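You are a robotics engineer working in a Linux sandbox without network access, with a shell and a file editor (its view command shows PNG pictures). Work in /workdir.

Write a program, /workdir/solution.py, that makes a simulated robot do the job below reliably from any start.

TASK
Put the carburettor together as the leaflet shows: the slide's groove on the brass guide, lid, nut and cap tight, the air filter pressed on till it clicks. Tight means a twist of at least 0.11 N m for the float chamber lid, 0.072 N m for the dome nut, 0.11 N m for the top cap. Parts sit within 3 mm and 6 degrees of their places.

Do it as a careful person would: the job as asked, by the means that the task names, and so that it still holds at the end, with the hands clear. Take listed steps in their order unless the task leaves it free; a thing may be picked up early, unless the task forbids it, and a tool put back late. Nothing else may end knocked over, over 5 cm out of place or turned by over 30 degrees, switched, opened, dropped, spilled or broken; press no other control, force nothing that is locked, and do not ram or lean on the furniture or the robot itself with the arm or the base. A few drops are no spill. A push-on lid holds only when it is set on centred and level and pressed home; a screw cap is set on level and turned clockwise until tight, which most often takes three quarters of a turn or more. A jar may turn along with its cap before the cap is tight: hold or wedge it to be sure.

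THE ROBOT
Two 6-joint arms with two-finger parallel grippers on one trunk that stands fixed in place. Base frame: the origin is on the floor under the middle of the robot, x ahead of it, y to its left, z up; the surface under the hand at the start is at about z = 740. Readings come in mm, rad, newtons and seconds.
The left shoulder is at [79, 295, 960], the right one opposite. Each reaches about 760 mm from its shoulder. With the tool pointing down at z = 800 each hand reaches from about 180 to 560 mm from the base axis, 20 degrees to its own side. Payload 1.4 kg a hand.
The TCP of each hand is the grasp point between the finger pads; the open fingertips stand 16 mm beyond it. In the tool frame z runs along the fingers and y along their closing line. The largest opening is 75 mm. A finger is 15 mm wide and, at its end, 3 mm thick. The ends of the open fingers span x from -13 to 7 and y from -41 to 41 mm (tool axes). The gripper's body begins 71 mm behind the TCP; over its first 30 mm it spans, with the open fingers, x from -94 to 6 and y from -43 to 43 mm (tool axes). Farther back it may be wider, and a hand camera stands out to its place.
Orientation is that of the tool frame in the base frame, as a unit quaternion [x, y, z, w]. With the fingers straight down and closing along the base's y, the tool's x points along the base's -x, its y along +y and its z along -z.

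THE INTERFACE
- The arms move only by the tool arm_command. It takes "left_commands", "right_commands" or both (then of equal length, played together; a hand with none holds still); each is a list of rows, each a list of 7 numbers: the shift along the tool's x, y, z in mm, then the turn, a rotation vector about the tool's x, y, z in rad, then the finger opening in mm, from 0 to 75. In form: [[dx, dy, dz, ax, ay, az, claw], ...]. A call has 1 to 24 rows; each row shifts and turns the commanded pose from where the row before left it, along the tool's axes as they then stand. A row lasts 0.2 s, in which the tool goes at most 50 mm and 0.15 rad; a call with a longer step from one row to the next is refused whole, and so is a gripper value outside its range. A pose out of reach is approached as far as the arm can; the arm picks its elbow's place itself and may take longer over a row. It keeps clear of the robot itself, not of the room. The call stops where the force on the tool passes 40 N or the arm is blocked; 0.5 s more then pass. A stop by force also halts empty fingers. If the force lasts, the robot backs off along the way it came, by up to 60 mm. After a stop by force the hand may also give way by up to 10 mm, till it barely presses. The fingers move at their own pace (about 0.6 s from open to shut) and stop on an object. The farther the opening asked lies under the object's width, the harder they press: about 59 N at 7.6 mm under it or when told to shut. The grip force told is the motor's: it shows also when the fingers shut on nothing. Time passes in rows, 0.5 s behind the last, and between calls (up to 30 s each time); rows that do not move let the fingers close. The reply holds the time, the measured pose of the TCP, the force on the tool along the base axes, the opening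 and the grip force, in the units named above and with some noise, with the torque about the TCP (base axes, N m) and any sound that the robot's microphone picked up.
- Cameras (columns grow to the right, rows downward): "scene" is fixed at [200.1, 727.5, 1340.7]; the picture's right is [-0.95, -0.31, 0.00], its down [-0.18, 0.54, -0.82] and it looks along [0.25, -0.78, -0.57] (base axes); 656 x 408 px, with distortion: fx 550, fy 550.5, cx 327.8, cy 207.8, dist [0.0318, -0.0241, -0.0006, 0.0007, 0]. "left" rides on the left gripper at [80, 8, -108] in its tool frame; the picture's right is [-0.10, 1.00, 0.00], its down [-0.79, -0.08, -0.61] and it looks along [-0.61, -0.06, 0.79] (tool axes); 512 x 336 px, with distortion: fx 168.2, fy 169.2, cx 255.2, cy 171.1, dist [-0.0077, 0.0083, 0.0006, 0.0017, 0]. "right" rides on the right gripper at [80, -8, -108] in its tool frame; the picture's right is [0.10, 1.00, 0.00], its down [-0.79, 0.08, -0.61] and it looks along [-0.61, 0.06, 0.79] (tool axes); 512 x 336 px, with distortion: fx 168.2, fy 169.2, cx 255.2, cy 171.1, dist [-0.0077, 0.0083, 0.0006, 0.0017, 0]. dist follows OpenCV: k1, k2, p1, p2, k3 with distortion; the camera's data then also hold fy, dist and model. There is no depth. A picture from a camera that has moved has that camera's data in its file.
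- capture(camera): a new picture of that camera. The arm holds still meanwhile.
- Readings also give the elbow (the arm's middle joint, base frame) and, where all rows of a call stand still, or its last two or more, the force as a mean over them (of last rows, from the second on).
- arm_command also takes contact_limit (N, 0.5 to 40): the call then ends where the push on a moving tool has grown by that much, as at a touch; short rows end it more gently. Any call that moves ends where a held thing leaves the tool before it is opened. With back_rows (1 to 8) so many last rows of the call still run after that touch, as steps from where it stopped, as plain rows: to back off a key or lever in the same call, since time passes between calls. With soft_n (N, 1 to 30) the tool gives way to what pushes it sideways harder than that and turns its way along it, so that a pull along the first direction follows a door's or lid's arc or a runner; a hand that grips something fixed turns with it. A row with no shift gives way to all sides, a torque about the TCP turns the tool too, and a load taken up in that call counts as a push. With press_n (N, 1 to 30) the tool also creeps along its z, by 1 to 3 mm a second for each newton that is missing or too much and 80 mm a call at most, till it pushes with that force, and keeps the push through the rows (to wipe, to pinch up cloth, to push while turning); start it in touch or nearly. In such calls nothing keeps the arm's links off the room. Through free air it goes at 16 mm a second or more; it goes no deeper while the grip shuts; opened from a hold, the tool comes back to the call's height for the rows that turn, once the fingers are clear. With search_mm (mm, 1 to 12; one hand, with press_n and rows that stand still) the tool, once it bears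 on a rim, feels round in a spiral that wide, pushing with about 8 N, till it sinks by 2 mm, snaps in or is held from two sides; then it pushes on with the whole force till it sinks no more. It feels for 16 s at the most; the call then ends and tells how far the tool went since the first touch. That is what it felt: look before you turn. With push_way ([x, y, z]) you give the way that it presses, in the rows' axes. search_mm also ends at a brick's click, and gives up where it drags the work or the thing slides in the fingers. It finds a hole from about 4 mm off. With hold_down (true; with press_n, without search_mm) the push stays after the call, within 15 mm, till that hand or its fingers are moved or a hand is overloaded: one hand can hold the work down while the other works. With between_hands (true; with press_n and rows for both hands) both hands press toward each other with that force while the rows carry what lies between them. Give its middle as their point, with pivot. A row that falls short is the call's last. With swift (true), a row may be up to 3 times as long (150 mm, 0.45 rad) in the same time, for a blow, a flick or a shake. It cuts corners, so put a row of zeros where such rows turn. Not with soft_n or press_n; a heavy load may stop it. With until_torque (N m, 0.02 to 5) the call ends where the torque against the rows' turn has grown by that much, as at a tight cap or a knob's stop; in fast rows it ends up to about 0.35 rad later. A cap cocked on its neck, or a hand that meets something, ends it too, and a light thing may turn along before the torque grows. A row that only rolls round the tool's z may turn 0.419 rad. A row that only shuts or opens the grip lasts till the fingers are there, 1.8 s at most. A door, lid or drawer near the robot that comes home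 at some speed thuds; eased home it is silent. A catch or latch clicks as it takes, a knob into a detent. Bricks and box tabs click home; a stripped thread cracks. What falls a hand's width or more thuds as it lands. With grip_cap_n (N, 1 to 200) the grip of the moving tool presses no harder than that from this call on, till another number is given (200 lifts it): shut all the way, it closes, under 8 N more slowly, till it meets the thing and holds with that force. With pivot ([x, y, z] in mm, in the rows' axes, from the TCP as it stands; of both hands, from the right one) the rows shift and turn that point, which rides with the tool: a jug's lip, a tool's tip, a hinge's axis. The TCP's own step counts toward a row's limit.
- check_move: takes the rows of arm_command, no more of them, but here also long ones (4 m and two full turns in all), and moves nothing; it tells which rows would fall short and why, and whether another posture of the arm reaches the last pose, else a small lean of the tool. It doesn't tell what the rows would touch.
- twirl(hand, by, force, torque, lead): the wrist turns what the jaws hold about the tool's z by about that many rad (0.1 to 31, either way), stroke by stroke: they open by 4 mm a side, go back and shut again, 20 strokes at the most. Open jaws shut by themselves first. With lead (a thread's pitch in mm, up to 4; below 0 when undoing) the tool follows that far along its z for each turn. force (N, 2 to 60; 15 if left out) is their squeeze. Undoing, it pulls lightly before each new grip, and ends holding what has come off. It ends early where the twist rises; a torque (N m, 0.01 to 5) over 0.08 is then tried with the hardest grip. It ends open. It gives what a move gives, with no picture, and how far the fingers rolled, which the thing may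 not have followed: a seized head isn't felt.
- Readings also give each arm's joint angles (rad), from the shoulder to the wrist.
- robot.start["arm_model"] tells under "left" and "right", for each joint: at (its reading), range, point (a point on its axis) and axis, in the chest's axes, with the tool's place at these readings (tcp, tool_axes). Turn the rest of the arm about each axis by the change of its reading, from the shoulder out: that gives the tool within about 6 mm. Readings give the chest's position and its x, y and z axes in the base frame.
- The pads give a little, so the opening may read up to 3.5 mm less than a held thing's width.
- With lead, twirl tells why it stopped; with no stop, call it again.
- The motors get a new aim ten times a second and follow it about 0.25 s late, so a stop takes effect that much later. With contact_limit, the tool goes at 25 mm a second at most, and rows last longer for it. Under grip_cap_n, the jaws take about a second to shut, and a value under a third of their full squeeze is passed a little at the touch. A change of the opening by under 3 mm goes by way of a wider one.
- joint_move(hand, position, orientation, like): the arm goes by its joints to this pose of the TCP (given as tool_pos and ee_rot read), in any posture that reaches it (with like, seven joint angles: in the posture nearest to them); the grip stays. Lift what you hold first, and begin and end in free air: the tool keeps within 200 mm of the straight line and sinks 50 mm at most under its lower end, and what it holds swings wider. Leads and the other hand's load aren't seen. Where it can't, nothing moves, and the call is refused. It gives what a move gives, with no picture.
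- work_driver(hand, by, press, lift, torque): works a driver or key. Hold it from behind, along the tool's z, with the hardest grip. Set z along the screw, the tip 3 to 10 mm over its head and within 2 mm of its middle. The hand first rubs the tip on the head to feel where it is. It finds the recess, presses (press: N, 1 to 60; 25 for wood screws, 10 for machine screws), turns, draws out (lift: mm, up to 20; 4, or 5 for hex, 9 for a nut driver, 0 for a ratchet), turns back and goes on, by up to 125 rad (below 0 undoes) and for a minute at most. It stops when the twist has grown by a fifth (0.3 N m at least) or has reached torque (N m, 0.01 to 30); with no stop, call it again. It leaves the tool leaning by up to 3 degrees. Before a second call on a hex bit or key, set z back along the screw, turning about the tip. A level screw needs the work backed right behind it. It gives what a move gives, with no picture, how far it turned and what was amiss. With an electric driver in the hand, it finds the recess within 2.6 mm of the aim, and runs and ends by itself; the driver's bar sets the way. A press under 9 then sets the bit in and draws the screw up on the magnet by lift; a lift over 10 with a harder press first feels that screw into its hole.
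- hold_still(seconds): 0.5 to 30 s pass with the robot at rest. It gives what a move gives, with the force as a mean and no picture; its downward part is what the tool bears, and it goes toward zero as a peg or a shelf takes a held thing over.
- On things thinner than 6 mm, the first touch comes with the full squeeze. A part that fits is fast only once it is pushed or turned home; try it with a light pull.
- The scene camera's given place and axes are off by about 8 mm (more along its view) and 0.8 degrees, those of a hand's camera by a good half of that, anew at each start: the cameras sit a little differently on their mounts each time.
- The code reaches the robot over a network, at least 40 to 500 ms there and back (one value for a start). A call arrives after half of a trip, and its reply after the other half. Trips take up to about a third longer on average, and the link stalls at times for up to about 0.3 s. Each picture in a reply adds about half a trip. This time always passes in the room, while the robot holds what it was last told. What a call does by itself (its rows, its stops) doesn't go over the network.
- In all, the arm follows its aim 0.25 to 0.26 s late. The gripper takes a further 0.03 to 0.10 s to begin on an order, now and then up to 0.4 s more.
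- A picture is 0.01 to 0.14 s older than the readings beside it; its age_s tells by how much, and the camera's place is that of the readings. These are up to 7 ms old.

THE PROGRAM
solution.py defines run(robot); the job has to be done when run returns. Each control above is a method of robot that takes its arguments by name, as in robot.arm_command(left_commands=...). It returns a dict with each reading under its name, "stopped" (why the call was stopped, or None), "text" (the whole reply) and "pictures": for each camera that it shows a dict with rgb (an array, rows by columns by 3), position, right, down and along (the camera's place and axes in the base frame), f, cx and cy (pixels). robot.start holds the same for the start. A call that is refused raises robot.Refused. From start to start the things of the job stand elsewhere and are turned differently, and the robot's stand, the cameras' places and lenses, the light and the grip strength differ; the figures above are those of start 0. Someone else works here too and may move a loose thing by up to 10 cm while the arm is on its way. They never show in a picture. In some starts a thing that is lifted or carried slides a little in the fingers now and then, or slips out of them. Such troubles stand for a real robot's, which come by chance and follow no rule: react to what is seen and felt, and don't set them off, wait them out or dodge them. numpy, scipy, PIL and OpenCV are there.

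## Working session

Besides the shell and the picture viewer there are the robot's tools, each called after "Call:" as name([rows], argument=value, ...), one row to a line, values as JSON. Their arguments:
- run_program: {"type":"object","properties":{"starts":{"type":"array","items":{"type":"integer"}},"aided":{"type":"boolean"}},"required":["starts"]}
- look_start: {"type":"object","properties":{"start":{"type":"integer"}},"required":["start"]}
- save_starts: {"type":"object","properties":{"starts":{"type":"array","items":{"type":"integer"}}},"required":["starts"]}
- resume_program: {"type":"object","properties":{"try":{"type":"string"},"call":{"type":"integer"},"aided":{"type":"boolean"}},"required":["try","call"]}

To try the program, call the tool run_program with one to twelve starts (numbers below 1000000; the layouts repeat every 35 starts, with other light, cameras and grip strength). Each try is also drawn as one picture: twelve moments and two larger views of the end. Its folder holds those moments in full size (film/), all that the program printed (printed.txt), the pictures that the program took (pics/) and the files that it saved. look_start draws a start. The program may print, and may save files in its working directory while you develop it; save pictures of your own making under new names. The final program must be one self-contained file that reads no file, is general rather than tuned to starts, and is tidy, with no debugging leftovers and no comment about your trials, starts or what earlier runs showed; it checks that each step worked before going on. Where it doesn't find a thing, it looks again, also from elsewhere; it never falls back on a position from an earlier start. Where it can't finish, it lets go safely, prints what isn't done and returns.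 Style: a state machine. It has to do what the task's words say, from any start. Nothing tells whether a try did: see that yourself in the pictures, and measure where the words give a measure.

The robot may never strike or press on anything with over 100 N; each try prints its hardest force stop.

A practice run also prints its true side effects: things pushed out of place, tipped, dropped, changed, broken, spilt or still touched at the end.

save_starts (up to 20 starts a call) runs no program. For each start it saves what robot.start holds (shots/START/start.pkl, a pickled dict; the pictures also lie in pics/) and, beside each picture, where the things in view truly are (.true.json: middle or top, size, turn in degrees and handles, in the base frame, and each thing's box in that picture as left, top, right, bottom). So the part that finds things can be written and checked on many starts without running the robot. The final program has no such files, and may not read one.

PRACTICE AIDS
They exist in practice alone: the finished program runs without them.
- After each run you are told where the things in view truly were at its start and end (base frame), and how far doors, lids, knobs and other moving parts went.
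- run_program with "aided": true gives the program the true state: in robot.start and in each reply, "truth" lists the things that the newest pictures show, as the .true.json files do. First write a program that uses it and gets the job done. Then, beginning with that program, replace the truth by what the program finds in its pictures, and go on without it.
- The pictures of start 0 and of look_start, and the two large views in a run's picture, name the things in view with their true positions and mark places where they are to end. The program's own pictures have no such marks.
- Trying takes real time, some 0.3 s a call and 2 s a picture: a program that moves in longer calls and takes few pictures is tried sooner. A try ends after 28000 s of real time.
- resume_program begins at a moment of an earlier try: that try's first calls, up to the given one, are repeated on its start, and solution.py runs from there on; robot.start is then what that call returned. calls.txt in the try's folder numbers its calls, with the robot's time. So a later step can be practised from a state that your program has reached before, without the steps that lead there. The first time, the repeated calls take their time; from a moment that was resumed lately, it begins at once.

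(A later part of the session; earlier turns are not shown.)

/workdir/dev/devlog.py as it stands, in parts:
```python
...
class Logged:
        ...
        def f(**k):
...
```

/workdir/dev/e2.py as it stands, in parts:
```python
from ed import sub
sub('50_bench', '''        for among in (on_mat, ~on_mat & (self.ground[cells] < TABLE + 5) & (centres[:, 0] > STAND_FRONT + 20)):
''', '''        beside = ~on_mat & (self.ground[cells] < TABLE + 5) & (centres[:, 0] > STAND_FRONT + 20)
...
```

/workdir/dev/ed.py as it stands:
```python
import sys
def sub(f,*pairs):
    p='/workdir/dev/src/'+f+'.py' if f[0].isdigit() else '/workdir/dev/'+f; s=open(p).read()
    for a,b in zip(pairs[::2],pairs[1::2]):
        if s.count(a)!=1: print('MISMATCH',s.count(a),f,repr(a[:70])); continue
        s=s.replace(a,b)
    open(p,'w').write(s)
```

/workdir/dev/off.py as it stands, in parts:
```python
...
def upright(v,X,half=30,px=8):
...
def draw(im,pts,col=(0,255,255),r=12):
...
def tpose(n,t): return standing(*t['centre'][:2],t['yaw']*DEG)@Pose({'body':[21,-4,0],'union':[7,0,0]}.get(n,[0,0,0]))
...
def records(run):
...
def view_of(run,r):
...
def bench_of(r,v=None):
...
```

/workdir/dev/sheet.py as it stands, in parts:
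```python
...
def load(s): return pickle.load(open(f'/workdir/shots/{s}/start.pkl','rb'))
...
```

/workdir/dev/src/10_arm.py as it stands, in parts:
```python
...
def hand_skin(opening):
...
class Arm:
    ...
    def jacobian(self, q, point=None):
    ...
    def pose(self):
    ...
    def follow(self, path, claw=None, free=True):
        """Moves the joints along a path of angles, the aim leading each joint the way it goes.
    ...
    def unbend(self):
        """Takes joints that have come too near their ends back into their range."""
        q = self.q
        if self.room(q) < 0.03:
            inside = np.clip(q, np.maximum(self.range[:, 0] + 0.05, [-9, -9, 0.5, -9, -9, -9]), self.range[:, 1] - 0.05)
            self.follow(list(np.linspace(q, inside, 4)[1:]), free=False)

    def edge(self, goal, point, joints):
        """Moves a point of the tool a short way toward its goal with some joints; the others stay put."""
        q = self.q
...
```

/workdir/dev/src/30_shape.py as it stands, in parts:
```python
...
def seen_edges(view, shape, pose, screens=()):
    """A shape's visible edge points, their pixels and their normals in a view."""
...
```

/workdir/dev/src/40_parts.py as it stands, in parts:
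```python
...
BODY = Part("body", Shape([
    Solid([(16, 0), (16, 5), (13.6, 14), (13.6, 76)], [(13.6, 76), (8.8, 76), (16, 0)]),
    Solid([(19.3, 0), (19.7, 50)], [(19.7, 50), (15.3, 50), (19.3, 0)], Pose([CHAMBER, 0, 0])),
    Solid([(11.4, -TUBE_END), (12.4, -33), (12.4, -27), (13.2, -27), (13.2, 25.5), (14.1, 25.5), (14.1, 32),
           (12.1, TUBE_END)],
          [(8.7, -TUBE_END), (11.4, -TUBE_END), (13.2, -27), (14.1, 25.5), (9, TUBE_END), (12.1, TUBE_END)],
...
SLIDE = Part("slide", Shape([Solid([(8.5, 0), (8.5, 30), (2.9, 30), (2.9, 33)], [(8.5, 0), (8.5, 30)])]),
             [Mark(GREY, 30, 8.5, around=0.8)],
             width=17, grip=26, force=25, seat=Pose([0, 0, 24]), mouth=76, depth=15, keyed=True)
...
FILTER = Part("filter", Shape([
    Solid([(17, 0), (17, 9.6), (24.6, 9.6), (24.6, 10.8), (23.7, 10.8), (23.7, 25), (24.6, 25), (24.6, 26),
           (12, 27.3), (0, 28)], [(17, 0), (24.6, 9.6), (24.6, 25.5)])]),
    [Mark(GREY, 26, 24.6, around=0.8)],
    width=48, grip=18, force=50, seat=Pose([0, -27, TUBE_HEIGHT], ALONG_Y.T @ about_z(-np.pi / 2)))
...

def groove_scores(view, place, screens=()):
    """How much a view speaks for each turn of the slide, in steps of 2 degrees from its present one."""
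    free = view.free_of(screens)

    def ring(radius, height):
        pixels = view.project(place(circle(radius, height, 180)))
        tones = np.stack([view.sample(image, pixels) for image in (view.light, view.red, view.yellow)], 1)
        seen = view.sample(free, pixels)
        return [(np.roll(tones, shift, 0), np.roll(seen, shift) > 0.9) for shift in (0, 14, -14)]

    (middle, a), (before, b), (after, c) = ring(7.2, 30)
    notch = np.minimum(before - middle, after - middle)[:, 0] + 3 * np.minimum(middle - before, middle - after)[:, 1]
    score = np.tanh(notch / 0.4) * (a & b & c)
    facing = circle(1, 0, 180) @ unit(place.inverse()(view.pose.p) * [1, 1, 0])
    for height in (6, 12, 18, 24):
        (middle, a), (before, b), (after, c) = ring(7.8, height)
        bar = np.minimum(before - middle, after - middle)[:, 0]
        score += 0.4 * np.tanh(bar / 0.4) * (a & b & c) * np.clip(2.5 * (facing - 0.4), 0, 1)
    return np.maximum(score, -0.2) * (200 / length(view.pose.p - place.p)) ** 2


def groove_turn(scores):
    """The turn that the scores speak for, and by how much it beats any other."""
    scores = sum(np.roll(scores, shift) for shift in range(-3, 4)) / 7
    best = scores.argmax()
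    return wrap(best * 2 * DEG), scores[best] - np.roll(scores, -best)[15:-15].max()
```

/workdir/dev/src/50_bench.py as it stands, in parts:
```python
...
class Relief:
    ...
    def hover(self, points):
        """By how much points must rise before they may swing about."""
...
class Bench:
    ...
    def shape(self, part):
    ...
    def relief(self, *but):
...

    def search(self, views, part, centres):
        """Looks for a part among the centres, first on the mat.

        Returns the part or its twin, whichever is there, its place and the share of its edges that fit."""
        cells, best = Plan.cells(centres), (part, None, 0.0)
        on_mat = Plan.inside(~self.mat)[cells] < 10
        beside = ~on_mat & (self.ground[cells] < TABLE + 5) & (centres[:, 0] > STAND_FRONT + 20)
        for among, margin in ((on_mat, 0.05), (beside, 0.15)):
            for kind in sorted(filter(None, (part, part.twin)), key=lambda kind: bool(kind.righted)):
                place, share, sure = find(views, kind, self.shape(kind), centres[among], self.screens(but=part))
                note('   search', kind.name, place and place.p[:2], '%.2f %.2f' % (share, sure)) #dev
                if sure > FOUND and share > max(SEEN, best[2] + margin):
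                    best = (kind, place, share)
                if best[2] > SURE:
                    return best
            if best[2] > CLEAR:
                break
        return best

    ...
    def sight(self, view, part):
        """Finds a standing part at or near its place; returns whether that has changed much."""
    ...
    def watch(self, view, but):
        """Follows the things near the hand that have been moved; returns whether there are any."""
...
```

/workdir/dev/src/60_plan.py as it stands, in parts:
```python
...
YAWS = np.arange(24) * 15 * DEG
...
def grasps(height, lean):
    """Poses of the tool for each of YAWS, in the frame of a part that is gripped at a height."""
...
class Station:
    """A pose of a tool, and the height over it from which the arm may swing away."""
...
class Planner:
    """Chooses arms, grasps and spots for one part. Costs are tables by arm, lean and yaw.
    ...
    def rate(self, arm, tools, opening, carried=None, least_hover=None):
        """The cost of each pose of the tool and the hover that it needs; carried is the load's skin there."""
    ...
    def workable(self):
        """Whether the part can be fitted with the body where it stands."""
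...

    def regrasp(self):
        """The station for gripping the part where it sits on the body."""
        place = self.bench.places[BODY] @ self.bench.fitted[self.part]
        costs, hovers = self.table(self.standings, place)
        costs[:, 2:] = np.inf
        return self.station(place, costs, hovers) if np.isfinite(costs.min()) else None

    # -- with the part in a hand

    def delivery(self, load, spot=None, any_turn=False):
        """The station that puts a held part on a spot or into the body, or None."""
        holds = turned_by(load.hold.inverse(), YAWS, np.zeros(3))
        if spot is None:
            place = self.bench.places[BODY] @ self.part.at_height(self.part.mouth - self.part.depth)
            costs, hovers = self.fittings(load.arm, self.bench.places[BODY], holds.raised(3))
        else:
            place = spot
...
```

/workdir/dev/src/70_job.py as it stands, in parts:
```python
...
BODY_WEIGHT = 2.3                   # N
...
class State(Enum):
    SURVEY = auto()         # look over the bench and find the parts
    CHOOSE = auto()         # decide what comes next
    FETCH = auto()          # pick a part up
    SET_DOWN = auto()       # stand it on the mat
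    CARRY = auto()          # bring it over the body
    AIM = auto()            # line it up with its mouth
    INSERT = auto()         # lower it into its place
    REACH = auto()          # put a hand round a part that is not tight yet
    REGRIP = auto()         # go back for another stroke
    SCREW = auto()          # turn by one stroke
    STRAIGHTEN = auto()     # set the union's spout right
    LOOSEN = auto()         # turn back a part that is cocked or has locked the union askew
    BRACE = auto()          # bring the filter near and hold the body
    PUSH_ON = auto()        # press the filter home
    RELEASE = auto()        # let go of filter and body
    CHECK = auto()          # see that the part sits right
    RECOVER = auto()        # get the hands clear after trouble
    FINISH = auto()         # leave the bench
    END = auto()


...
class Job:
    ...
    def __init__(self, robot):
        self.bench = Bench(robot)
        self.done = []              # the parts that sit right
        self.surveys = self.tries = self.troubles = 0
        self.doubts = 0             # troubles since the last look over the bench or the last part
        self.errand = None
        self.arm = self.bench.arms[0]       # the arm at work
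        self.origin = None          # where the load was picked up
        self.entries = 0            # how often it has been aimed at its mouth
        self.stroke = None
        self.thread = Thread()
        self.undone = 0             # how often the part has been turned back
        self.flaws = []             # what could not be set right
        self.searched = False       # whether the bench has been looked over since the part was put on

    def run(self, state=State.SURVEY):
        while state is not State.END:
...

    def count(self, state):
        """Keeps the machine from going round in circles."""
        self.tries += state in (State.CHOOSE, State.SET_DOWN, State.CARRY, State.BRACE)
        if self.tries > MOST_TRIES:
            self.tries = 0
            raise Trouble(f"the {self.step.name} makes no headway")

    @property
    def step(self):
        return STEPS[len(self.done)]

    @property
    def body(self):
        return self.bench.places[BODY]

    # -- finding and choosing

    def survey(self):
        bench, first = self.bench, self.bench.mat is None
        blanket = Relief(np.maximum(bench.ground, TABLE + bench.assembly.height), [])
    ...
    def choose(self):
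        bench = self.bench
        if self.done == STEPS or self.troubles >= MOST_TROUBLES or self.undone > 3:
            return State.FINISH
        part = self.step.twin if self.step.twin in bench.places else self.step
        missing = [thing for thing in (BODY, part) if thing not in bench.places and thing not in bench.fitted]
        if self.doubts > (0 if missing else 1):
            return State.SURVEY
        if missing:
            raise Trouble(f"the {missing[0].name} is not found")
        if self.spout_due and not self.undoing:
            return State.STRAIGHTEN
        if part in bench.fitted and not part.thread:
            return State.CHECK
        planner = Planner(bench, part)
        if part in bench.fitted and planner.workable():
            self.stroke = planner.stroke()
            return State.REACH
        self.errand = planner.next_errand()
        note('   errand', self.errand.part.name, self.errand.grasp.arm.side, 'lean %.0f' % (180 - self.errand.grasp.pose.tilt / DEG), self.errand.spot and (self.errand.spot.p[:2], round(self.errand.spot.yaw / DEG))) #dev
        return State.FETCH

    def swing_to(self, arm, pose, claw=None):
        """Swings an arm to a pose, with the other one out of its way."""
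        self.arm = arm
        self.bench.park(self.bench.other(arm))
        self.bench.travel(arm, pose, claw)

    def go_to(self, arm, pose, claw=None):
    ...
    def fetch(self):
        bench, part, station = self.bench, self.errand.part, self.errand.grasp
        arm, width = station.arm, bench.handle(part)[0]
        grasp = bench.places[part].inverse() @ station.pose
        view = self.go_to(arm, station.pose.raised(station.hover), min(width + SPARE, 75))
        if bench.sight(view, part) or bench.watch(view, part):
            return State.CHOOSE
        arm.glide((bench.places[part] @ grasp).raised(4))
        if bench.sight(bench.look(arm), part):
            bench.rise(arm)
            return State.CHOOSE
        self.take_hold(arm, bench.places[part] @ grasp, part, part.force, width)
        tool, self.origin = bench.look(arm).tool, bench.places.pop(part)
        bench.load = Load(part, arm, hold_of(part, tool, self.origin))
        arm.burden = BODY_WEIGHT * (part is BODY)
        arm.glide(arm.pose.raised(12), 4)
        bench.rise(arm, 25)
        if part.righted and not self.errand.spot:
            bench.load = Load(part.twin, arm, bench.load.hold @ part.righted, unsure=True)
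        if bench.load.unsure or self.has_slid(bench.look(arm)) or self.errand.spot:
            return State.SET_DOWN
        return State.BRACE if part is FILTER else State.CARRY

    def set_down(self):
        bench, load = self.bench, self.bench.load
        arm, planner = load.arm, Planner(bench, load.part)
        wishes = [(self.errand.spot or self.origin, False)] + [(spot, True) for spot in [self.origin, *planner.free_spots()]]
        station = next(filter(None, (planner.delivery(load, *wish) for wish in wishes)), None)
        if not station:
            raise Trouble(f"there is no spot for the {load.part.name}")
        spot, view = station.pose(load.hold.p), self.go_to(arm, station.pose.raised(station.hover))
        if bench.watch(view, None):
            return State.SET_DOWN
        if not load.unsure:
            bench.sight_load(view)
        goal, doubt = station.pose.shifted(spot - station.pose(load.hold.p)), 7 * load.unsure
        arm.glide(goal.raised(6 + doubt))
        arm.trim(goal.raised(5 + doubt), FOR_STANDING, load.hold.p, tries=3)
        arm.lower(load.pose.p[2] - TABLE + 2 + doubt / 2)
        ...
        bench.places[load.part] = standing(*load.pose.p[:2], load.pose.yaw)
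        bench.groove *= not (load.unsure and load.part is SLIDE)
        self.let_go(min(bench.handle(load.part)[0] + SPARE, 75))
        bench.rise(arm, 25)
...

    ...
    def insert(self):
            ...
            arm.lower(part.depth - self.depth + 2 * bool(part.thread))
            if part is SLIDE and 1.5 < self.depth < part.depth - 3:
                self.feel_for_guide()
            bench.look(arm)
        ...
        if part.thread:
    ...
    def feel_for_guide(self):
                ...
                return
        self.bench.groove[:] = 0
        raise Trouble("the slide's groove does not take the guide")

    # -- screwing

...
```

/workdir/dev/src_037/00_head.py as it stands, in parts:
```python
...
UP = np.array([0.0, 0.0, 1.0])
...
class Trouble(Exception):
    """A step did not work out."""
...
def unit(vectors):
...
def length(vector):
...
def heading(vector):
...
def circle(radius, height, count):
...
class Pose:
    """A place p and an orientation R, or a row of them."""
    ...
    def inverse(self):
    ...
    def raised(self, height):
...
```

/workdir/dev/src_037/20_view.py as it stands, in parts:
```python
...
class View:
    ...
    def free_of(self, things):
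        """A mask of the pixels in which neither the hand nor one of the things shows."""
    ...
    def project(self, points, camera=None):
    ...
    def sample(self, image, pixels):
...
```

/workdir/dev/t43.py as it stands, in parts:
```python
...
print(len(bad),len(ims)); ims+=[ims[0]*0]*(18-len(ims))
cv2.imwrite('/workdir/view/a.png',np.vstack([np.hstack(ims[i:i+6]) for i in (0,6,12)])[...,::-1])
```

```bash
cd /workdir/dev; cp -r src src_038; cat > e1.py <<'EOF'
from ed import sub
import re
s=open('src/40_parts.py').read()
a=s.index('def groove_scores'); b=s.index('def groove_turn')
s=s[:a]+'''def groove_scores(view, place, screens=()):
    """How much a view speaks for each turn of the slide, in steps of 2 degrees from its present one.

    The groove shows as a dark bar down the side and, less clearly, as a notch in the top."""
    free, eye = view.free_of(screens), place.inverse()(view.pose.p) - 30 * UP

    def ring(radius, height):
        """How much darker and redder each point is than those to its sides, and whether it is in sight."""
        pixels = view.project(place(circle(radius, height, 180)))
        dark, red = -view.sample(view.light, pixels), view.sample(view.red, pixels)
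        return [tone - np.maximum(np.roll(tone, 14), np.roll(tone, -14)) for tone in (dark, red)] + [
            view.sample(free, pixels) > 0.9]

    rim, level = circle(7.8, 0, 180), eye * [1, 1, 0]
    facing = np.clip(2.5 * (unit(rim) @ unit(level) - 0.35), 0, 1)
    bars = [np.tanh((darker - 0.2) / 0.25) * seen for darker, _, seen in (ring(8.5, z) for z in range(8, 25, 4))]
    darker, redder, seen = ring(7.8, 30)
    past_nipple = rim + np.outer(np.clip(-rim @ level / (level @ level), 0, 3 / eye[2]), level)
    seen &= np.linalg.norm(past_nipple, axis=1) > 4.8
    notch = np.maximum(np.tanh((darker + 3 * redder) / 0.4), -0.2) * (seen & np.roll(seen, 14) & np.roll(seen, -14))
    return (np.mean(bars, 0) * facing + 0.4 * notch) * min((200 / length(eye + 30 * UP)) ** 2, 1.3)


'''+s[b:]
open('src/40_parts.py','w').write(s)

sub('50_bench','''    def search(self, views, part, centres):''','''    @property
    def groove_clear(self):
        return groove_turn(self.groove)[1] > 0.7

    def search(self, views, part, centres):''')

sub('60_plan','''    # -- with the part in a hand
''','''    def viewpoint(self, used):
        """The station from which a hand's camera best faces the part's front, but not by a used heading."""
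        place = self.bench.places[self.part]
        tools = place @ grasps(self.part.shape.height + 25, 0) @ Pose([40, 0, 0])
        tools = tools.raised(np.maximum(self.relief.hover(tools(hand_skin(75))), 0))
        costs = np.array([self.rate(arm, tools, 75)[0] for arm in self.bench.arms]) + 2 * np.cos(YAWS)
        for station in used:
            costs[:, tools.R[:, :, 0] @ station.pose.R[:, 0] > 0.8] = np.inf
        arm, yaw = best = np.unravel_index(costs.argmin(), costs.shape)
        return Station(self.bench.arms[arm], tools[yaw], 0) if np.isfinite(costs[best]) else None

    # -- with the part in a hand
''')

sub('70_job','''    FETCH = auto()          # pick a part up
''','''    INSPECT = auto()        # look round the slide for its groove
    FETCH = auto()          # pick a part up
''','''        self.searched = False       # whether the bench has been looked over since the part was put on
''','''        self.searched = False       # whether the bench has been looked over since the part was put on
        self.viewpoints = []        # from which the slide has been seen where it stands
''','''        planner = Planner(bench, part)
        if part in bench.fitted and planner.workable():''','''        planner = Planner(bench, part)
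        if part is SLIDE and not bench.groove_clear and planner.viewpoint(self.viewpoints):
            return State.INSPECT
        if part in bench.fitted and planner.workable():''','''    def swing_to(self, arm, pose, claw=None):''','''    def inspect(self):
        bench = self.bench
        station = Planner(bench, SLIDE).viewpoint(self.viewpoints)
        self.viewpoints.append(station)
        bench.sight(self.go_to(station.arm, station.pose, 75), SLIDE)
        self.tries -= 1
        return State.CHOOSE

    def swing_to(self, arm, pose, claw=None):''','''        if bench.sight(view, part) or bench.watch(view, part):
            return State.CHOOSE
''','''        if bench.sight(view, part) or bench.watch(view, part):
            return State.CHOOSE
''','''        arm.burden = BODY_WEIGHT * (part is BODY)
''','''        arm.burden, self.viewpoints = BODY_WEIGHT * (part is BODY), []
        bench.groove *= part is not SLIDE.twin
''','''        bench.groove *= not (load.unsure and load.part is SLIDE)
''','','''            if part is SLIDE and 1.5 < self.depth < part.depth - 3:
''','''            if part is SLIDE and self.depth < part.depth - 3 and (self.depth > 1.5 or self.entries > 1):
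''','''                return
        self.bench.groove[:] = 0
        raise Trouble("the slide's groove does not take the guide")
''','''                return
        if self.entries > 2:
            self.bench.groove[:] = 0
            raise Trouble("the slide's groove does not take the guide")
''')

sub('10_arm','''        q = self.q
        small = (step != 0) & (np.abs(step) < 0.008)
        back = q + np.where(small, step, 0) + small * 0.014 * np.sign(self.jacobian(q)[1][2] + 1e-9)
        goal = q + step
        count = int(np.abs(step).max() / 0.04) + 2
        self.follow([back] * (3 * small.any()) + list(np.linspace(back, goal, count + 1)[1:]))
''','''        goal, small = self.q + step, (step != 0) & (np.abs(step) < 0.008)
        if small.any():
            self.follow([np.where(small, goal + 0.014 * np.sign(self.jacobian(goal)[1][2] + 1e-9), self.q)] * 2)
        count = int(np.abs(step).max() / 0.04) + 2
        self.follow(list(np.linspace(self.q, np.where(step != 0, goal, self.q), count + 1)[1:]))
''')
EOF
python e1.py; grep -n "blocked" -B6 -A3 ../runs/038_start18/log.txt | cut -c1-200 | head -40; grep -n "blocked" -B6 ../runs/038_start29/log.txt | cut -c1-200 | head -40
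```

```text
536- 860  1724    aim [-1.  -1.4 12.7] vs(-2.1 -3.7 0.4 TILT91)
537- 866  1734    sight body [ 0.1 -0.3 -0.3] 0.47 vs(-3.1 -3.2 0.0 y-1)
538- 866  1734    aim [ 0.5 -3.2 12.7] vs(-2.7 -4.0 0.2 TILT90)
539- 868  1739    touch [ 3.3 -2.7  7.2]
540- 869  1741    press 4 [ 3.1 -2.4  7.7] [-0.5, -2.6, -1.6]
541- 870  1742    press 7 [ 2.5 -2.8  6.7] [4.8, -5.5, -1.2]
542: 871  1744    [arm_command] {'stopped': 'stopped in row 5 (left hand): the arm was blocked; the commanded pose is now the measured one', 'stopped in row 5 (left hand)': 'the arm was blocked; the c
543: 873  1746 TROUBLE PUSH_ON the arm stopped: stopped in row 5 (left hand): the arm was blocked; the commanded pose is now the measured one
544- 873  1746 RECOVER filter
545- 878  1756 SET_DOWN filter
546- 890  1789    stood [ 519.8 -193.5  740.4]
524- 800  1632    sight body [ 0.   0.  -0.2] 0.43 vs(-1.7 -5.9 0.0 y-1)
525- 800  1632    aim [-0.6 -0.5 11.5] vs(-4.3 -3.7 0.4 TILT89)
526- 801  1635    touch [-0.6 -0.4  7.1]
527- 802  1637    press 4 [-1.2 -0.9  7.5] [-3.1, 2.9, -1.0]
528- 803  1638    press 7 [-1.7 -0.9  6.7] [1.2, 5.0, -0.5]
529- 804  1640    press 10 [-2.2 -1.   6. ] [6.8, 8.4, -2.3]
530: 805  1642    [arm_command] {'stopped': 'stopped in row 5 (right hand): the arm was blocked; the commanded pose is now the measured one', 'stopped in row 5 (right hand)': 'the arm was blocked; the
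531: 807  1644 TROUBLE PUSH_ON the arm stopped: stopped in row 5 (right hand): the arm was blocked; the commanded pose is now the measured one
--
565- 868  1774    sight body [-0.   0.1 -0. ] 0.41 vs(-1.5 -5.7 0.0 y-1)
566- 868  1774    aim [ 0.3  0.3 11.7] vs(-4.7 -5.0 1.5 TILT90)
567- 869  1777    touch [ 0.9 -0.7  5.3]
568- 870  1779    press 4 [ 0.8 -0.8  5.2] [3.0, 1.7, -1.2]
569- 871  1780    press 7 [ 0.3 -0.9  4.4] [5.4, 4.6, -1.5]
570- 872  1782    press 10 [ 0.1 -0.8  3.9] [6.7, 6.5, -1.0]
571: 873  1784    [arm_command] {'stopped': 'stopped in row 5 (right hand): the arm was blocked; the commanded pose is now the measured one', 'stopped in row 5 (right hand)': 'the arm was blocked; the
572: 875  1786 TROUBLE PUSH_ON the arm stopped: stopped in row 5 (right hand): the arm was blocked; the commanded pose is now the measured one
```

```bash
cd /workdir/dev; cat > e2.py <<'EOF'
from ed import sub
sub('70_job','''        planner = Planner(bench, part)
        if part is SLIDE and not bench.groove_clear and planner.viewpoint(self.viewpoints):
            return State.INSPECT
''','''        if part is SLIDE and self.next_viewpoint():
            return State.INSPECT
        planner = Planner(bench, part)
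''','''    def inspect(self):
        bench = self.bench
        station = Planner(bench, SLIDE).viewpoint(self.viewpoints)
        self.viewpoints.append(station)
        bench.sight(self.go_to(station.arm, station.pose, 75), SLIDE)
        self.tries -= 1
        return State.CHOOSE
''','''    def next_viewpoint(self):
        """Where to look from for the slide's groove; None once that is clear or all sides have been seen."""
        if SLIDE in self.bench.places and not self.bench.groove_clear:
            return Planner(self.bench, SLIDE).viewpoint(self.viewpoints)
        return None

    def inspect(self):
        station = self.next_viewpoint()
        self.viewpoints.append(station)
        self.bench.sight(self.go_to(station.arm, station.pose, 75), SLIDE)
        return State.INSPECT if self.next_viewpoint() else State.CHOOSE
''')
EOF
python e2.py; for r in ../runs/038_start* ../runs/037_start*; do echo "$r: $(grep -E 'touch|press |blocked' $r/log.txt | grep -v TROUBLE | sed -E 's/^ *[0-9]+ +[0-9]+ +//; s/\] \[.*\]/]/; s/\[arm_command.*row ([0-9]) \((l|r).*/BLOCK\1\2/; s/ +/ /g' | tr '\n' ' ' | cut -c1-420)"; done
```

```text
../runs/038_start10: touch [ 0.5 -0.5 4.6] press 4 [-0. -1.9 0.4] 
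../runs/038_start18: touch [ 3.3 -2.7 7.2] press 4 [ 3.1 -2.4 7.7] press 7 [ 2.5 -2.8 6.7] BLOCK5l touch [1.8 0.2 4.6] press 4 [ 0.7 -0. 1.5] press 7 [ 0.2 -0.2 0.3] 
../runs/038_start22: touch [0.1 0.6 4. ] press 4 [-0. 1. 4.5] press 7 [-1.9 -0.6 1.5] 
../runs/038_start24: touch [ 1.6 -0.3 4.8] press 4 [1.3 0. 4.8] press 7 [-0.7 0.3 0.4] 
../runs/038_start25: touch [0.7 0.4 8.5] press 4 [0.1 0.6 8.5] press 7 [-0.1 0.4 7.5] BLOCK5l touch [ 0.3 -0.6 5.9] press 4 [-1. -0.8 4.3] press 7 [-1.8 -0.9 0.7] 
../runs/038_start26: touch [6.2 9.9 5.7] press 4 [ 8.1 12.4 6. ] press 7 [ 7.6 12.5 5.4] press 10 [ 7.5 12.9 4.5] BLOCK5r touch [1. 1.2 1.1] press 4 [1.2 1.1 0.9] press 7 [ 0.8 1.4 -0.2] 
../runs/038_start28: touch [1.1 0.2 4.7] press 4 [ 0.9 -0.2 4.3] press 7 [-0.5 -0.8 0.2] 
../runs/038_start29: touch [-0.8 -1.6 7.4] press 4 [-1.3 -2.1 7.6] press 7 [-1.7 -2.2 6.8] press 10 [-2. -2.2 6.1] press 12.5 [-2.4 -2.2 5.6] touch [-0.6 -0.4 7.1] press 4 [-1.2 -0.9 7.5] press 7 [-1.7 -0.9 6.7] press 10 [-2.2 -1. 6. ] BLOCK5r touch [ 0.9 -0.7 5.3] press 4 [ 0.8 -0.8 5.2] press 7 [ 0.3 -0.9 4.4] press 10 [ 0.1 -0.8 3.9] BLOCK5r touch [ 1.8 -1. 8.3] press 4 [ 1.4 -1.6 8.6] press 7 [ 0.9 -1.4 7.8] press 10 [ 0.5 -1.6 7.1] 
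../runs/038_start30: touch [2.2 2.3 1.6] press 4 [1.7 2.2 0.7] press 7 [ 1. 2.1 -0.5] 
../runs/038_start32: touch [ 1.3 -1.2 5.8] press 4 [ 1.8 -1.5 5.8] press 7 [-1. -1.5 1. ] 
../runs/038_start34: touch [ 1.5 -1.1 6. ] press 4 [ 1.2 -0.6 6.8] press 7 [ 0.9 -0.8 5.8] press 10 [ 0.3 -1.3 4.9] press 12.5 [ 0.4 -0.8 4.5] touch [ 0.8 -1.1 6.7] press 4 [ 0.5 -1.3 6.9] press 7 [ 0.2 -0.7 6.1] press 10 [ 0.1 -0.8 5.4] press 12.5 [-0.4 -1.1 4.6] touch [-1.1 0.1 5.5] press 4 [-1.8 0.4 5.4] press 7 [-3.8 1.8 0.6] 
../runs/038_start8: touch [ 1.5 0.6 -0.2] press 4 [ 1.4 0.1 -1.2] 
../runs/037_start1: 
../runs/037_start10: 
../runs/037_start11: 
../runs/037_start13: 
../runs/037_start14: 
../runs/037_start15: 
../runs/037_start16: 
../runs/037_start4: 
../runs/037_start6: 
../runs/037_start7: touch [2.2 0.8 7.2] press 4 [2.6 0.8 7.5] press 7 [2.4 1. 6.5] press 10 [1.9 1.2 5.8] press 12.5 [1.5 1.4 5.4] touch [1.4 0.2 7.5] press 4 [ 1.1 -0.2 8. ] press 7 [0.7 0.1 7.1] press 10 [0.4 0.4 6.5] press 12.5 [-0.5 0.5 6. ] touch [-1.6 1. 5.4] press 4 [-3.6 1.7 3.8] press 7 [-4.8 1.8 0.1] 
../runs/037_start8: touch [ 3. -0.6 6.1] press 4 [ 3.4 -0.6 6.3] press 7 [ 3.2 -0.6 5.5] press 10 [ 2.9 -0.7 4.6] BLOCK5r touch [2.5 1.1 5. ] press 4 [1. 0.7 1.8] press 7 [0.6 0.8 0.8] 
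../runs/037_start9: 
```

```bash
cd /workdir/dev; cat devlog.py; cat off.py | head -70
```

```text
# ================================================================ development only
import pickle, time as _time, traceback, os, glob, json, sys
np.set_printoptions(precision=1, suppress=True, linewidth=200)
DEBUG = None; MOST_TROUBLES = 6
class _D: robot=None; snaps=0; out=open('log.txt','w',buffering=1); views=open('views.pkl','wb'); calls=open('calls.pkl','wb'); arms=[]; state=''; step=''; truth={}; marks=[]
class Logged:
    def __init__(s,robot): s._r=robot; s.start=robot.start; s.Refused=robot.Refused; s.t0=_time.time(); s.n=0; s.pics=0; s.time=0; s.last=robot.start; s.see(robot.start)
    def see(s,o):
        if o.get('truth') is not None: _D.truth={t['name'].split()[-1]:t for t in o['truth']}
    def __getattr__(s,n):
        if n.startswith('__'): raise AttributeError(n)
        def f(**k):
            s.n+=1
            o=getattr(s._r,n)(**k); s.time=o.get('time',s.time); s.pics+=n=='capture'; s.see(o)
            if n=='capture': s.last=o
            pickle.dump((s.n,n,_D.state,{a:b for a,b in o.items() if a.startswith(('left_','right_','time'))},{a.side:(a.aim,a.bias,a.friction) for a in _D.arms}),_D.calls); _D.calls.flush()
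            x={a:b for a,b in o.items() if not a.startswith(('left_','right_','chest','left joints','right joints')) and a not in('text','time','pictures','truth','taken','stops so far') and b}
            if x: note('   [%s]'%n,x)
            return o
        return f
def note(*a): print('%4d %5.0f'%(_D.robot.n,_D.robot.time),*a,file=_D.out)
def truly(part):
    t=_D.truth.get(part.name)
    return '' if not t else 'TRUE(%s %d,%d z%d y%d t%d)'%(part.name[:3],*t['centre'][:2],t['foot_top_z'][0]-740,t['yaw'],t['tilt'])
def versus(part,pose):
    if part.righted:
        t=_D.truth.get(part.twin.name); return t and 'vs(%.0f %.0f tilt %d yaw %d mine %d)'%(*(pose.p[:2]-t['centre'][:2]),t['tilt'],t['yaw'],pose.yaw/DEG)
    t=_D.truth.get(part.name)
    if not t: return ''
    mid=pose({'body':[-21,4,38],'union':[-7,0,5.4]}.get(part.name,[0,0,part.shape.height/2]))
    d=mid-t['centre']
    return 'vs(%.1f %.1f %.1f%s%s)'%(*d,' y%.0f'%(wrap(pose.yaw-t['yaw']*DEG)/DEG) if part.keyed else '',' TILT%d'%t['tilt'] if t['tilt']>1 else '')
def _flat(P): return (P.p,P.R)
def keep(B,v):
    a=v.arm
    pickle.dump(dict(n=v.n,side=a.side,pose=_flat(v.pose),q=v.q,opening=v.opening,mount=_flat(a.mount),cast=a.cast,state=_D.state,step=_D.step,
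        places={p.name:_flat(P) for p,P in B.places.items()},fitted={p.name:_flat(P) for p,P in B.fitted.items()},
        load=B.load and (B.load.part.name,B.load.arm.side,_flat(B.load.hold)),truth=v.truth),_D.views); _D.views.flush()
_capture=Bench.capture
def _cap(self,arm):
    v=_capture(self,arm); v.n=_D.robot.n; v.truth=_D.truth; return v
Bench.capture=_cap
def snap(*a): pass
class _P(pickle.Pickler):
    def persistent_id(s,o):
        if isinstance(o,Logged): return 'robot'
        if isinstance(o,Part): return 'c:'+o.name.upper()
        if isinstance(o,type) and globals().get(o.__name__) is o and o.__module__==__name__: return 'c:'+o.__name__
class _U(pickle.Unpickler):
    def persistent_load(s,i): return _D.robot if i=='robot' else globals()[i[10:]].twin if 'TOPPLED' in i else globals()[i[2:]]
def entered(job,state):
    _D.arms=job.bench.arms; _D.state=state.name; _D.step=job.step.name if job.done!=STEPS else ''
    note(state.name,_D.step)
    if state is State.CHOOSE and job.tries==0: _D.marks.append('%s@%d'%(_D.step[:3],_D.robot.n))
    if state is State.RECOVER or state is State.CHOOSE and (job.tries==0 or job.step is FILTER if job.done!=STEPS else False):
        job.bench.link.readings=dict(job.bench.link.readings,pictures={})
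        _P(open('ck%04d.pkl'%_D.robot.n,'wb')).dump((_D.robot.n,state.name,job))
def run(robot):
    _D.robot=robot=Logged(robot)
    try:
        if RESUME:
            robot.n,name,job=_U(open(RESUME,'rb')).load(); job.run(State[name])
        else: Job(robot).run()
    except Exception: traceback.print_exc(file=sys.stdout,limit=-3); traceback.print_exc(file=_D.out)
    finally: print(*_D.marks,'calls',robot.n,'pics',robot.pics,'real %.0f s'%(_time.time()-robot.t0),'cpu %.0f'%_time.process_time())
import sys,glob,pickle,json,time; sys.path.insert(0,'/workdir/dev')
from v import grid,log,pics
for f in sorted(glob.glob('/workdir/dev/src/*.py')): exec(compile(open(f).read(),f,'exec'))
np.set_printoptions(precision=2, suppress=True, linewidth=170)
SURV=[0,1,9,13,16,17,19,20,21,23,31,33]
def truth(s):
    T={}
    for f in glob.glob(f'/workdir/shots/{s%35}/pics/*.true.json'):
        for t in json.load(open(f))['things']: T[t['name'].split()[-1]]=t
    return T
class FakeRobot:
    def __init__(s,L): s.start=L[0][2]
def load_views(L,sides=('left','right')):
    link=Link(FakeRobot(L)); arms={s:Arm(link,s) for s in sides}; cast={s:grey_of_gripper(L[0][2]['pictures'][s]) for s in arms}; V=[]
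    for i,(n,k,o) in enumerate(L):
        if 'left_tool_pos' in o: link.readings=o
        if 'aim' in o: arms[[x[:-9] for x in k if x.endswith('_commands')][0]].aim=o['aim']
        if n=='capture' and k['camera'] in arms:
            a=arms[k['camera']]; v=View(o['pictures'][a.side],a); v.i=i; V.append(v)
    return list(arms.values()),V
def show(v): return np.clip(255*(v.rgb/255)**.75,0,255).astype(np.uint8)
def upright(v,X,half=30,px=8):
    X=np.array(X,float); a=X-v.pose.p; d=length(a); a/=d; r=unit(np.cross(a,UP)); dn=np.cross(a,r)
    u,w=np.meshgrid(np.arange(-half*px,half*px)/px,np.arange(-half*px,half*px)/px)
    uv=v.project(X+u[...,None]*r+w[...,None]*dn).astype(np.float32)
    im=cv2.remap(show(v),uv,None,cv2.INTER_CUBIC)
    def pr(P):
        Y=np.array(P)-v.pose.p; return np.stack([Y@r,Y@dn],-1)/(Y@a)[...,None]*d*px+half*px
    return im,pr
def draw(im,pts,col=(0,255,255),r=12):
    for p in np.reshape(pts,(-1,2)):
        if np.isfinite(p).all() and np.abs(p).max()<1e4: cv2.circle(im,tuple(int(v) for v in np.round(p*16)),r,col,-1,cv2.LINE_AA,4)
def tpose(n,t): return standing(*t['centre'][:2],t['yaw']*DEG)@Pose({'body':[21,-4,0],'union':[7,0,0]}.get(n,[0,0,0]))
def near(V,X,n):
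    ok=[v for v in V if v.shows(np.array([X],float))[0]]
    return sorted(ok,key=lambda v:length(v.pose.p-X))[:n]
def overlay(v,things,X,half=30,px=6):
    im,pr=upright(v,X,half,px)
    for shape,pose in things: draw(im,pr(pose(seen_edges(v,shape,pose)[0])))
    return im
def survey(s):
    arms,V=load_views(log('007_start%d/'%s)); A,poses=pickle.load(open('/workdir/dev/cal%d.pkl'%s,'rb'))
    for a,(e,m) in zip(arms,A): a.errors=e; a.seen_mount=Pose(*m)
    V=[v for v in V if v.i in poses]
    for v in V: v.pose=Pose(*poses[v.i])
    return arms,V
def true_places(s): return {n:Pose(*p) for n,p in pickle.load(open('/workdir/dev/places%d.pkl'%s,'rb')).items()}
def note(*a): pass
DEBUG=None
def bench_for(s,arms=None,V=None):
    if arms is None: arms,V=survey(s)
    B=Bench.__new__(Bench); B.link=arms[0].link; B.arms=arms; B.map=None; B.load=None; B.fitted={}; B.assembly=BODY.shape; B.stand_margin=20
    B.mat,B.ground=map_ground(V); PL=true_places(s); B.places={p:PL[p.name] for p in BY_LOOKS}; return B

def records(run):
    f=open('/workdir/runs/%s/views.pkl'%run,'rb'); R=[]
    while True:
        try: R.append(pickle.load(f))
        except EOFError: return R
PART={p.name:p for p in BY_LOOKS+[p.twin for p in BY_LOOKS if p.twin]}
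class FakeArm:
    def __init__(s,r): s.side=r['side']; s.q=r['q']; s.opening=r['opening']; s.mount=Pose(*r['mount']); s.cast=r['cast']; s.pose=Pose(*r['pose'])@s.mount.inverse()
import functools,os
@functools.lru_cache(None)
def picmap(run):
    d='/workdir/runs/%s/'%run; ns=sorted(r['n'] for r in records(run))
    fs=sorted((f[:-4] for f in os.listdir(d+'pics') if f.endswith('.png') and not f.startswith('000') and 'scene' not in f),key=lambda f:int(f.split('_')[0]))
    calls=[int(l.split()[0]) for l in open(d+'calls.txt') if l.split()[-1]=='capture']
    if len(calls)==len(fs): return dict(zip(calls,[d+'pics/'+f for f in fs]))
    return dict(zip(ns[::-1],[d+'pics/'+f for f in fs[::-1]]))
```

```bash
cd /workdir/dev; sed -n 70,100p off.py; python - <<'EOF'
from off import *
R=records('038_start29'); r=[r for r in R if r['state']=='PUSH_ON'][1]; print(r['truth']['filter'],r['truth']['body'])
EOF
grep -nE "BRACE|PUSH_ON|facing|load filter|aim \[|touch|grip miss|sight body|RELEASE" ../runs/038_start29/log.txt | awk -F: '$1>470' | cut -d: -f2- | cut -c1-120 | head -48
```

```text
    return dict(zip(ns[::-1],[d+'pics/'+f for f in fs[::-1]]))
def view_of(run,r):
    f=picmap(run)[r['n']]; pic=json.load(open(f+'.json')); pic['rgb']=cv2.imread(f+'.png')[...,::-1]
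    v=View(pic,FakeArm(r)); v.n=r['n']; return v
def bench_of(r,v=None):
    B=Bench.__new__(Bench); B.places={PART[n]:Pose(*p) for n,p in r['places'].items()}; B.fitted={PART[n]:Pose(*p) for n,p in r['fitted'].items()}
    B.assembly=B.assembled(); B.groove=np.zeros(180); B.mat=np.ones(Plan.SHAPE,bool); B.ground=np.full(Plan.SHAPE,TABLE,np.float32); B.load=Load(PART[r['load'][0]],v.arm,Pose(*r['load'][2])) if r['load'] and v and r['load'][1]==r['side'] else None
    return B
def snap(*a): pass
def versus(*a): return ''
def moves(run):
    last={}
    for r in records(run):
        for n,t in r['truth'].items():
            if n not in PART: continue
            c=np.array(t['centre'][:2]+[t['foot_top_z'][0]])
            if n in last and n not in r['fitted'] and not(r['load'] and r['load'][0]==n) and last[n][3]!=n and (length(c-last[n][0])>4 or abs(t['tilt']-last[n][2])>5) and not (n=='body' and r['state']=='SCREW'):
                print('  ',run,n,'calls',last[n][1],r['n'],r['state'],r['step'],last[n][0],'->',c,'tilt',t['tilt'])
            last[n]=(c,r['n'],t['tilt'],r['load'] and r['load'][0])
class _Dummy:
    Refused=KeyError
class _U(pickle.Unpickler):
    def persistent_load(s,i): return _Dummy() if i=='robot' else globals()[i[10:]].twin if 'TOPPLED' in i else globals()[i[2:]]
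def ck(run,n=None):
    fs=sorted(glob.glob('/workdir/runs/%s/ck*.pkl'%run)); f=fs[-1] if n is None else min(fs,key=lambda f:abs(int(f[-8:-4])-n))
    return _U(open(f,'rb')).load()[2]
{'name': 'air filter', 'centre': [405.0, 99.0, 771.0], 'size': [49.0, 49.0, 28.0], 'yaw': 153.0, 'tilt': 89, 'foot_top_z': [741.0, 800.0]} {'name': 'carburettor body', 'centre': [394.0, 44.0, 778.0], 'size': [90.0, 60.0, 76.0], 'yaw': 151.0, 'tilt': 0, 'foot_top_z': [740.0, 816.0]}
 707  1459    grip miss [-0.2  0.1  0.1] opening 32.7
 711  1466    sight body [ 0.3 -1.2  2.5] 0.48 vs(-1.3 -5.8 0.0 y-0)
 713  1469    sight body [ 0.1  0.1 -0.2] 0.51 vs(-1.4 -5.7 0.0 y-1)
 715  1474    sight body [ 0.  -0.1  0.1] 0.52 vs(-1.3 -5.8 0.0 y-0)
 717  1478    sight body [-0.  -0.5 -0.1] 0.47 vs(-1.4 -6.3 0.0 y-1)
 722  1487    grip miss [-0.5  0.5  1.6] opening 32.7
 737  1511    sight body [-0.6  0.7  0.1] 0.51 vs(-1.0 -6.2 0.0 y-1)
 747  1534    grip miss [-0.8 -1.   1. ] opening 47.1
 751  1538    load filter [-0.1  0.4 -0. ] 0.21 vs(-1.9 -3.8 -0.0) 
 751  1538 BRACE filter
 756  1558    load filter [-0.2  0.1 -0. ] 0.16 vs(-2.0 -4.1 1.0 TILT89) 
 756  1558    sight body [-0.3  0.   0.1] 0.50 vs(-1.3 -6.1 0.0 y-1)
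 761  1571    sight body [0.5 0.  1.3] 0.37 vs(-0.4 -5.7 0.0 y0)
 761  1571    facing [-1.9  1.1 -0.1] 0.42 vs(-3.2 -3.4 2.2 TILT89)
 763  1575    sight body [-0.1  0.3 -1.3] 0.37 vs(-0.9 -5.8 0.0 y-1)
 769  1585    grip miss [0.  0.3 0.2] opening 27.6
 769  1585 PUSH_ON filter
 770  1585    sight body [-0.2 -0.3  0.1] 0.41 vs(-1.0 -6.0 0.0 y-1)
 772  1587    sight body [-0.1  0.3 -0.1] 0.39 vs(-1.2 -5.8 0.0 y-1)
 772  1587    aim [2.3 0.6 8.7] vs(-4.1 -3.4 0.4 TILT89)
 778  1597    sight body [ 0.1 -0.1 -0.1] 0.43 vs(-1.1 -5.9 0.0 y-1)
 778  1597    aim [ 1.   0.5 10.6] vs(-4.1 -3.9 0.3 TILT91)
 784  1607    sight body [ 0.4 -0.1  0.3] 0.40 vs(-0.7 -5.9 0.0 y-1)
 784  1607    aim [-1.4 -0.6 12.3] vs(-4.2 -3.9 0.8 TILT91)
 786  1613    touch [-0.8 -1.6  7.4]
 793  1623    sight body [ 0.1 -0.  -0.2] 0.40 vs(-1.6 -6.0 0.0 y-1)
 795  1625    sight body [-0.1 -0.1  0.1] 0.40 vs(-1.8 -6.1 0.0 y-1)
 795  1625    aim [-2.6 -2.3 11.5] vs(-3.8 -3.8 0.3 TILT90)
 798  1630    sight body [0.  0.1 0.2] 0.38 vs(-1.7 -5.9 0.0 y-1)
 798  1630    aim [ 1.2  0.4 12.9] vs(-4.5 -3.1 0.8 TILT88)
 800  1632    sight body [ 0.   0.  -0.2] 0.43 vs(-1.7 -5.9 0.0 y-1)
 800  1632    aim [-0.6 -0.5 11.5] vs(-4.3 -3.7 0.4 TILT89)
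 801  1635    touch [-0.6 -0.4  7.1]
 807  1644 TROUBLE PUSH_ON the arm stopped: stopped in row 5 (right hand): the arm was blocked; the commanded pose is no
 836  1709    grip miss [0.3 0.1 0.4] opening 47.1
 840  1713    load filter [ 0.1 -0.   0. ] 0.24 vs(-0.9 -10.7 -1.7) 
 840  1713 BRACE filter
 845  1732    load filter [ 0.2 -0.3  0. ] 0.24 vs(-2.2 -6.9 -5.7 TILT89) 
 845  1732    sight body [-0.1 -0.1  0.1] 0.49 vs(-1.8 -5.9 0.0 y-1)
 850  1745    sight body [0.5 0.1 0.7] 0.33 vs(-1.1 -5.6 0.0 y0)
 850  1745    facing [-1.9  1.1  7.3] 0.37 vs(-4.8 -5.2 1.5 TILT90)
 852  1752    sight body [-0.3 -0.1 -0.6] 0.37 vs(-1.5 -5.9 0.0 y-0)
 856  1758    grip miss [-0.2 -0.   0.2] opening 27.3
 856  1758 PUSH_ON filter
 857  1758    sight body [-0.2  0.2 -0.4] 0.40 vs(-1.8 -5.8 0.0 y-1)
 859  1760    sight body [ 0.3 -0.1  0.1] 0.40 vs(-1.5 -5.9 0.0 y-1)
 859  1760    aim [ 0.4 -0.1 13. ] vs(-4.9 -5.2 1.3 TILT89)
 864  1768    sight body [ 0.1  0.1 -0. ] 0.39 vs(-1.5 -5.8 0.0 y-1)
```

```bash
cd /workdir/dev; cat > t47.py <<'EOF'
from off import *
import sys
for run in sorted(sum((glob.glob('/workdir/runs/%s_start*'%p) for p in sys.argv[1:]),[])):
    run=run.split('/')[-1]; R=[r for r in records(run) if r['step']=='filter' and r['load'] and r['load'][0]=='filter' and r['state'] in('BRACE','PUSH_ON')]
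    out=[]; last=None
    for r in R:
        if r['side']!=r['load'][1] or 'filter' not in r['truth'] or 'body' not in r['truth']: continue
        tool=Pose(*r['pose'])@Pose(*r['mount']).inverse(); est=tool@Pose(*r['load'][2]); body=Pose(*r['places']['body'])
        tb=tpose('body',r['truth']['body']); e=body.inverse()(est([0,0,14])); t=tb.inverse()(np.array(r['truth']['filter']['centre']))
        if e[1]<-65: key='B'
        else: key='P'
        if r['state']=='BRACE' and last!='BRACE': out.append('|')
        last=r['state']
        if r['state']=='PUSH_ON' and out[-1].startswith('P') or r['state']=='BRACE' and out[-1]=='|': out[-1:]=out[-1:] if r['state']=='BRACE' else []; 
        if r['state']=='BRACE' and out[-1]=='|' and t[2]>50: continue
        out.append('%s(%.1f %.1f)'%(r['state'][0],e[0]-t[0],e[2]-t[2]))
    print(run,*out)
EOF
python t47.py 038 037 036 | awk 'NF>1'
```

```text
036_start0 | B(0.0 -2.4) P(2.4 -0.2)
036_start2 | B(0.9 -1.0) P(-0.7 0.9)
036_start27 | B(1.2 -2.1) P(0.4 1.4)
036_start3 | B(0.3 3.2) P(-1.3 1.5) | B(-0.6 1.9) P(-0.5 -2.3)
036_start5 | B(1.5 -2.2) P(3.3 -1.6)
037_start7 | B(0.6 -1.6) P(3.3 2.9)
037_start8 | B(2.2 -0.4) P(3.3 1.1) | B(0.6 -1.6) P(0.8 -1.4)
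038_start10 | B(0.7 -2.0) P(0.7 0.8)
038_start18 | B(-0.3 -1.3) P(0.1 0.2) | B(0.5 -2.7) P(1.1 -0.8)
038_start22 | B(1.3 -1.9) P(-0.8 -0.4)
038_start24 | B(0.4 -1.7) P(1.2 -0.6)
038_start25 | B(-0.3 -1.0) P(-1.3 -3.6) | B(-0.8 -0.8) P(0.3 1.0)
038_start26 | B(1.1 -2.4) P(2.2 -2.3) | B(0.8 -2.3) P(1.6 -1.8)
038_start28 | B(-0.8 -1.3) P(-2.4 -1.4)
038_start29 | B(2.7 1.3) P(3.9 0.4) | B(1.5 -5.7) P(4.1 1.5) | B(2.1 1.3) P(2.1 -3.8)
038_start30 | B(1.4 -0.5) P(2.4 -1.3)
038_start32 | B(1.4 -2.3) P(-1.5 0.6)
038_start34 | B(0.7 -2.1) P(2.6 2.7)
038_start8 | B(0.8 -2.1) P(0.9 -1.6)
```

```bash
cd /workdir/dev; cat > t48.py <<'EOF'
from off import *
import sys
ims=[]
for run,ns in (('038_start29',(761,763,784)),('038_start34',None),('038_start25',None)):
    R=records(run)
    if ns is None:
        B=[r for r in R if r['state']=='BRACE' and r['side']!=r['load'][1]][:2]; P=[r for r in R if r['state']=='PUSH_ON'][2]; ns=[r['n'] for r in B+[P]]
    for n in ns:
        i=[r['n'] for r in R].index(n); r=R[i]; v=view_of(run,r); nxt=R[i+1]; B=bench_of(nxt)
        rp=[x for x in R[:i+1] if x['side']==r['load'][1]][-1]
        tool=Pose(*rp['pose'])@Pose(*rp['mount']).inverse(); f=tool@Pose(*nxt['load'][2]); body=B.places[BODY]
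        im,pr=upright(v,body([0,-35,34]),50,5)
        draw(im,pr(body(seen_edges(v,B.assembly,body,[(FILTER.shape,f)])[0]))); draw(im,pr(f(seen_edges(v,FILTER.shape,f,[(B.assembly,body)])[0])),(255,255,0))
        ims.append(im)
cv2.imwrite('/workdir/view/a.png',np.vstack([np.hstack(ims[i:i+3]) for i in (0,3,6)])[...,::-1])
EOF
python t48.py
```

```text
(no output)
```

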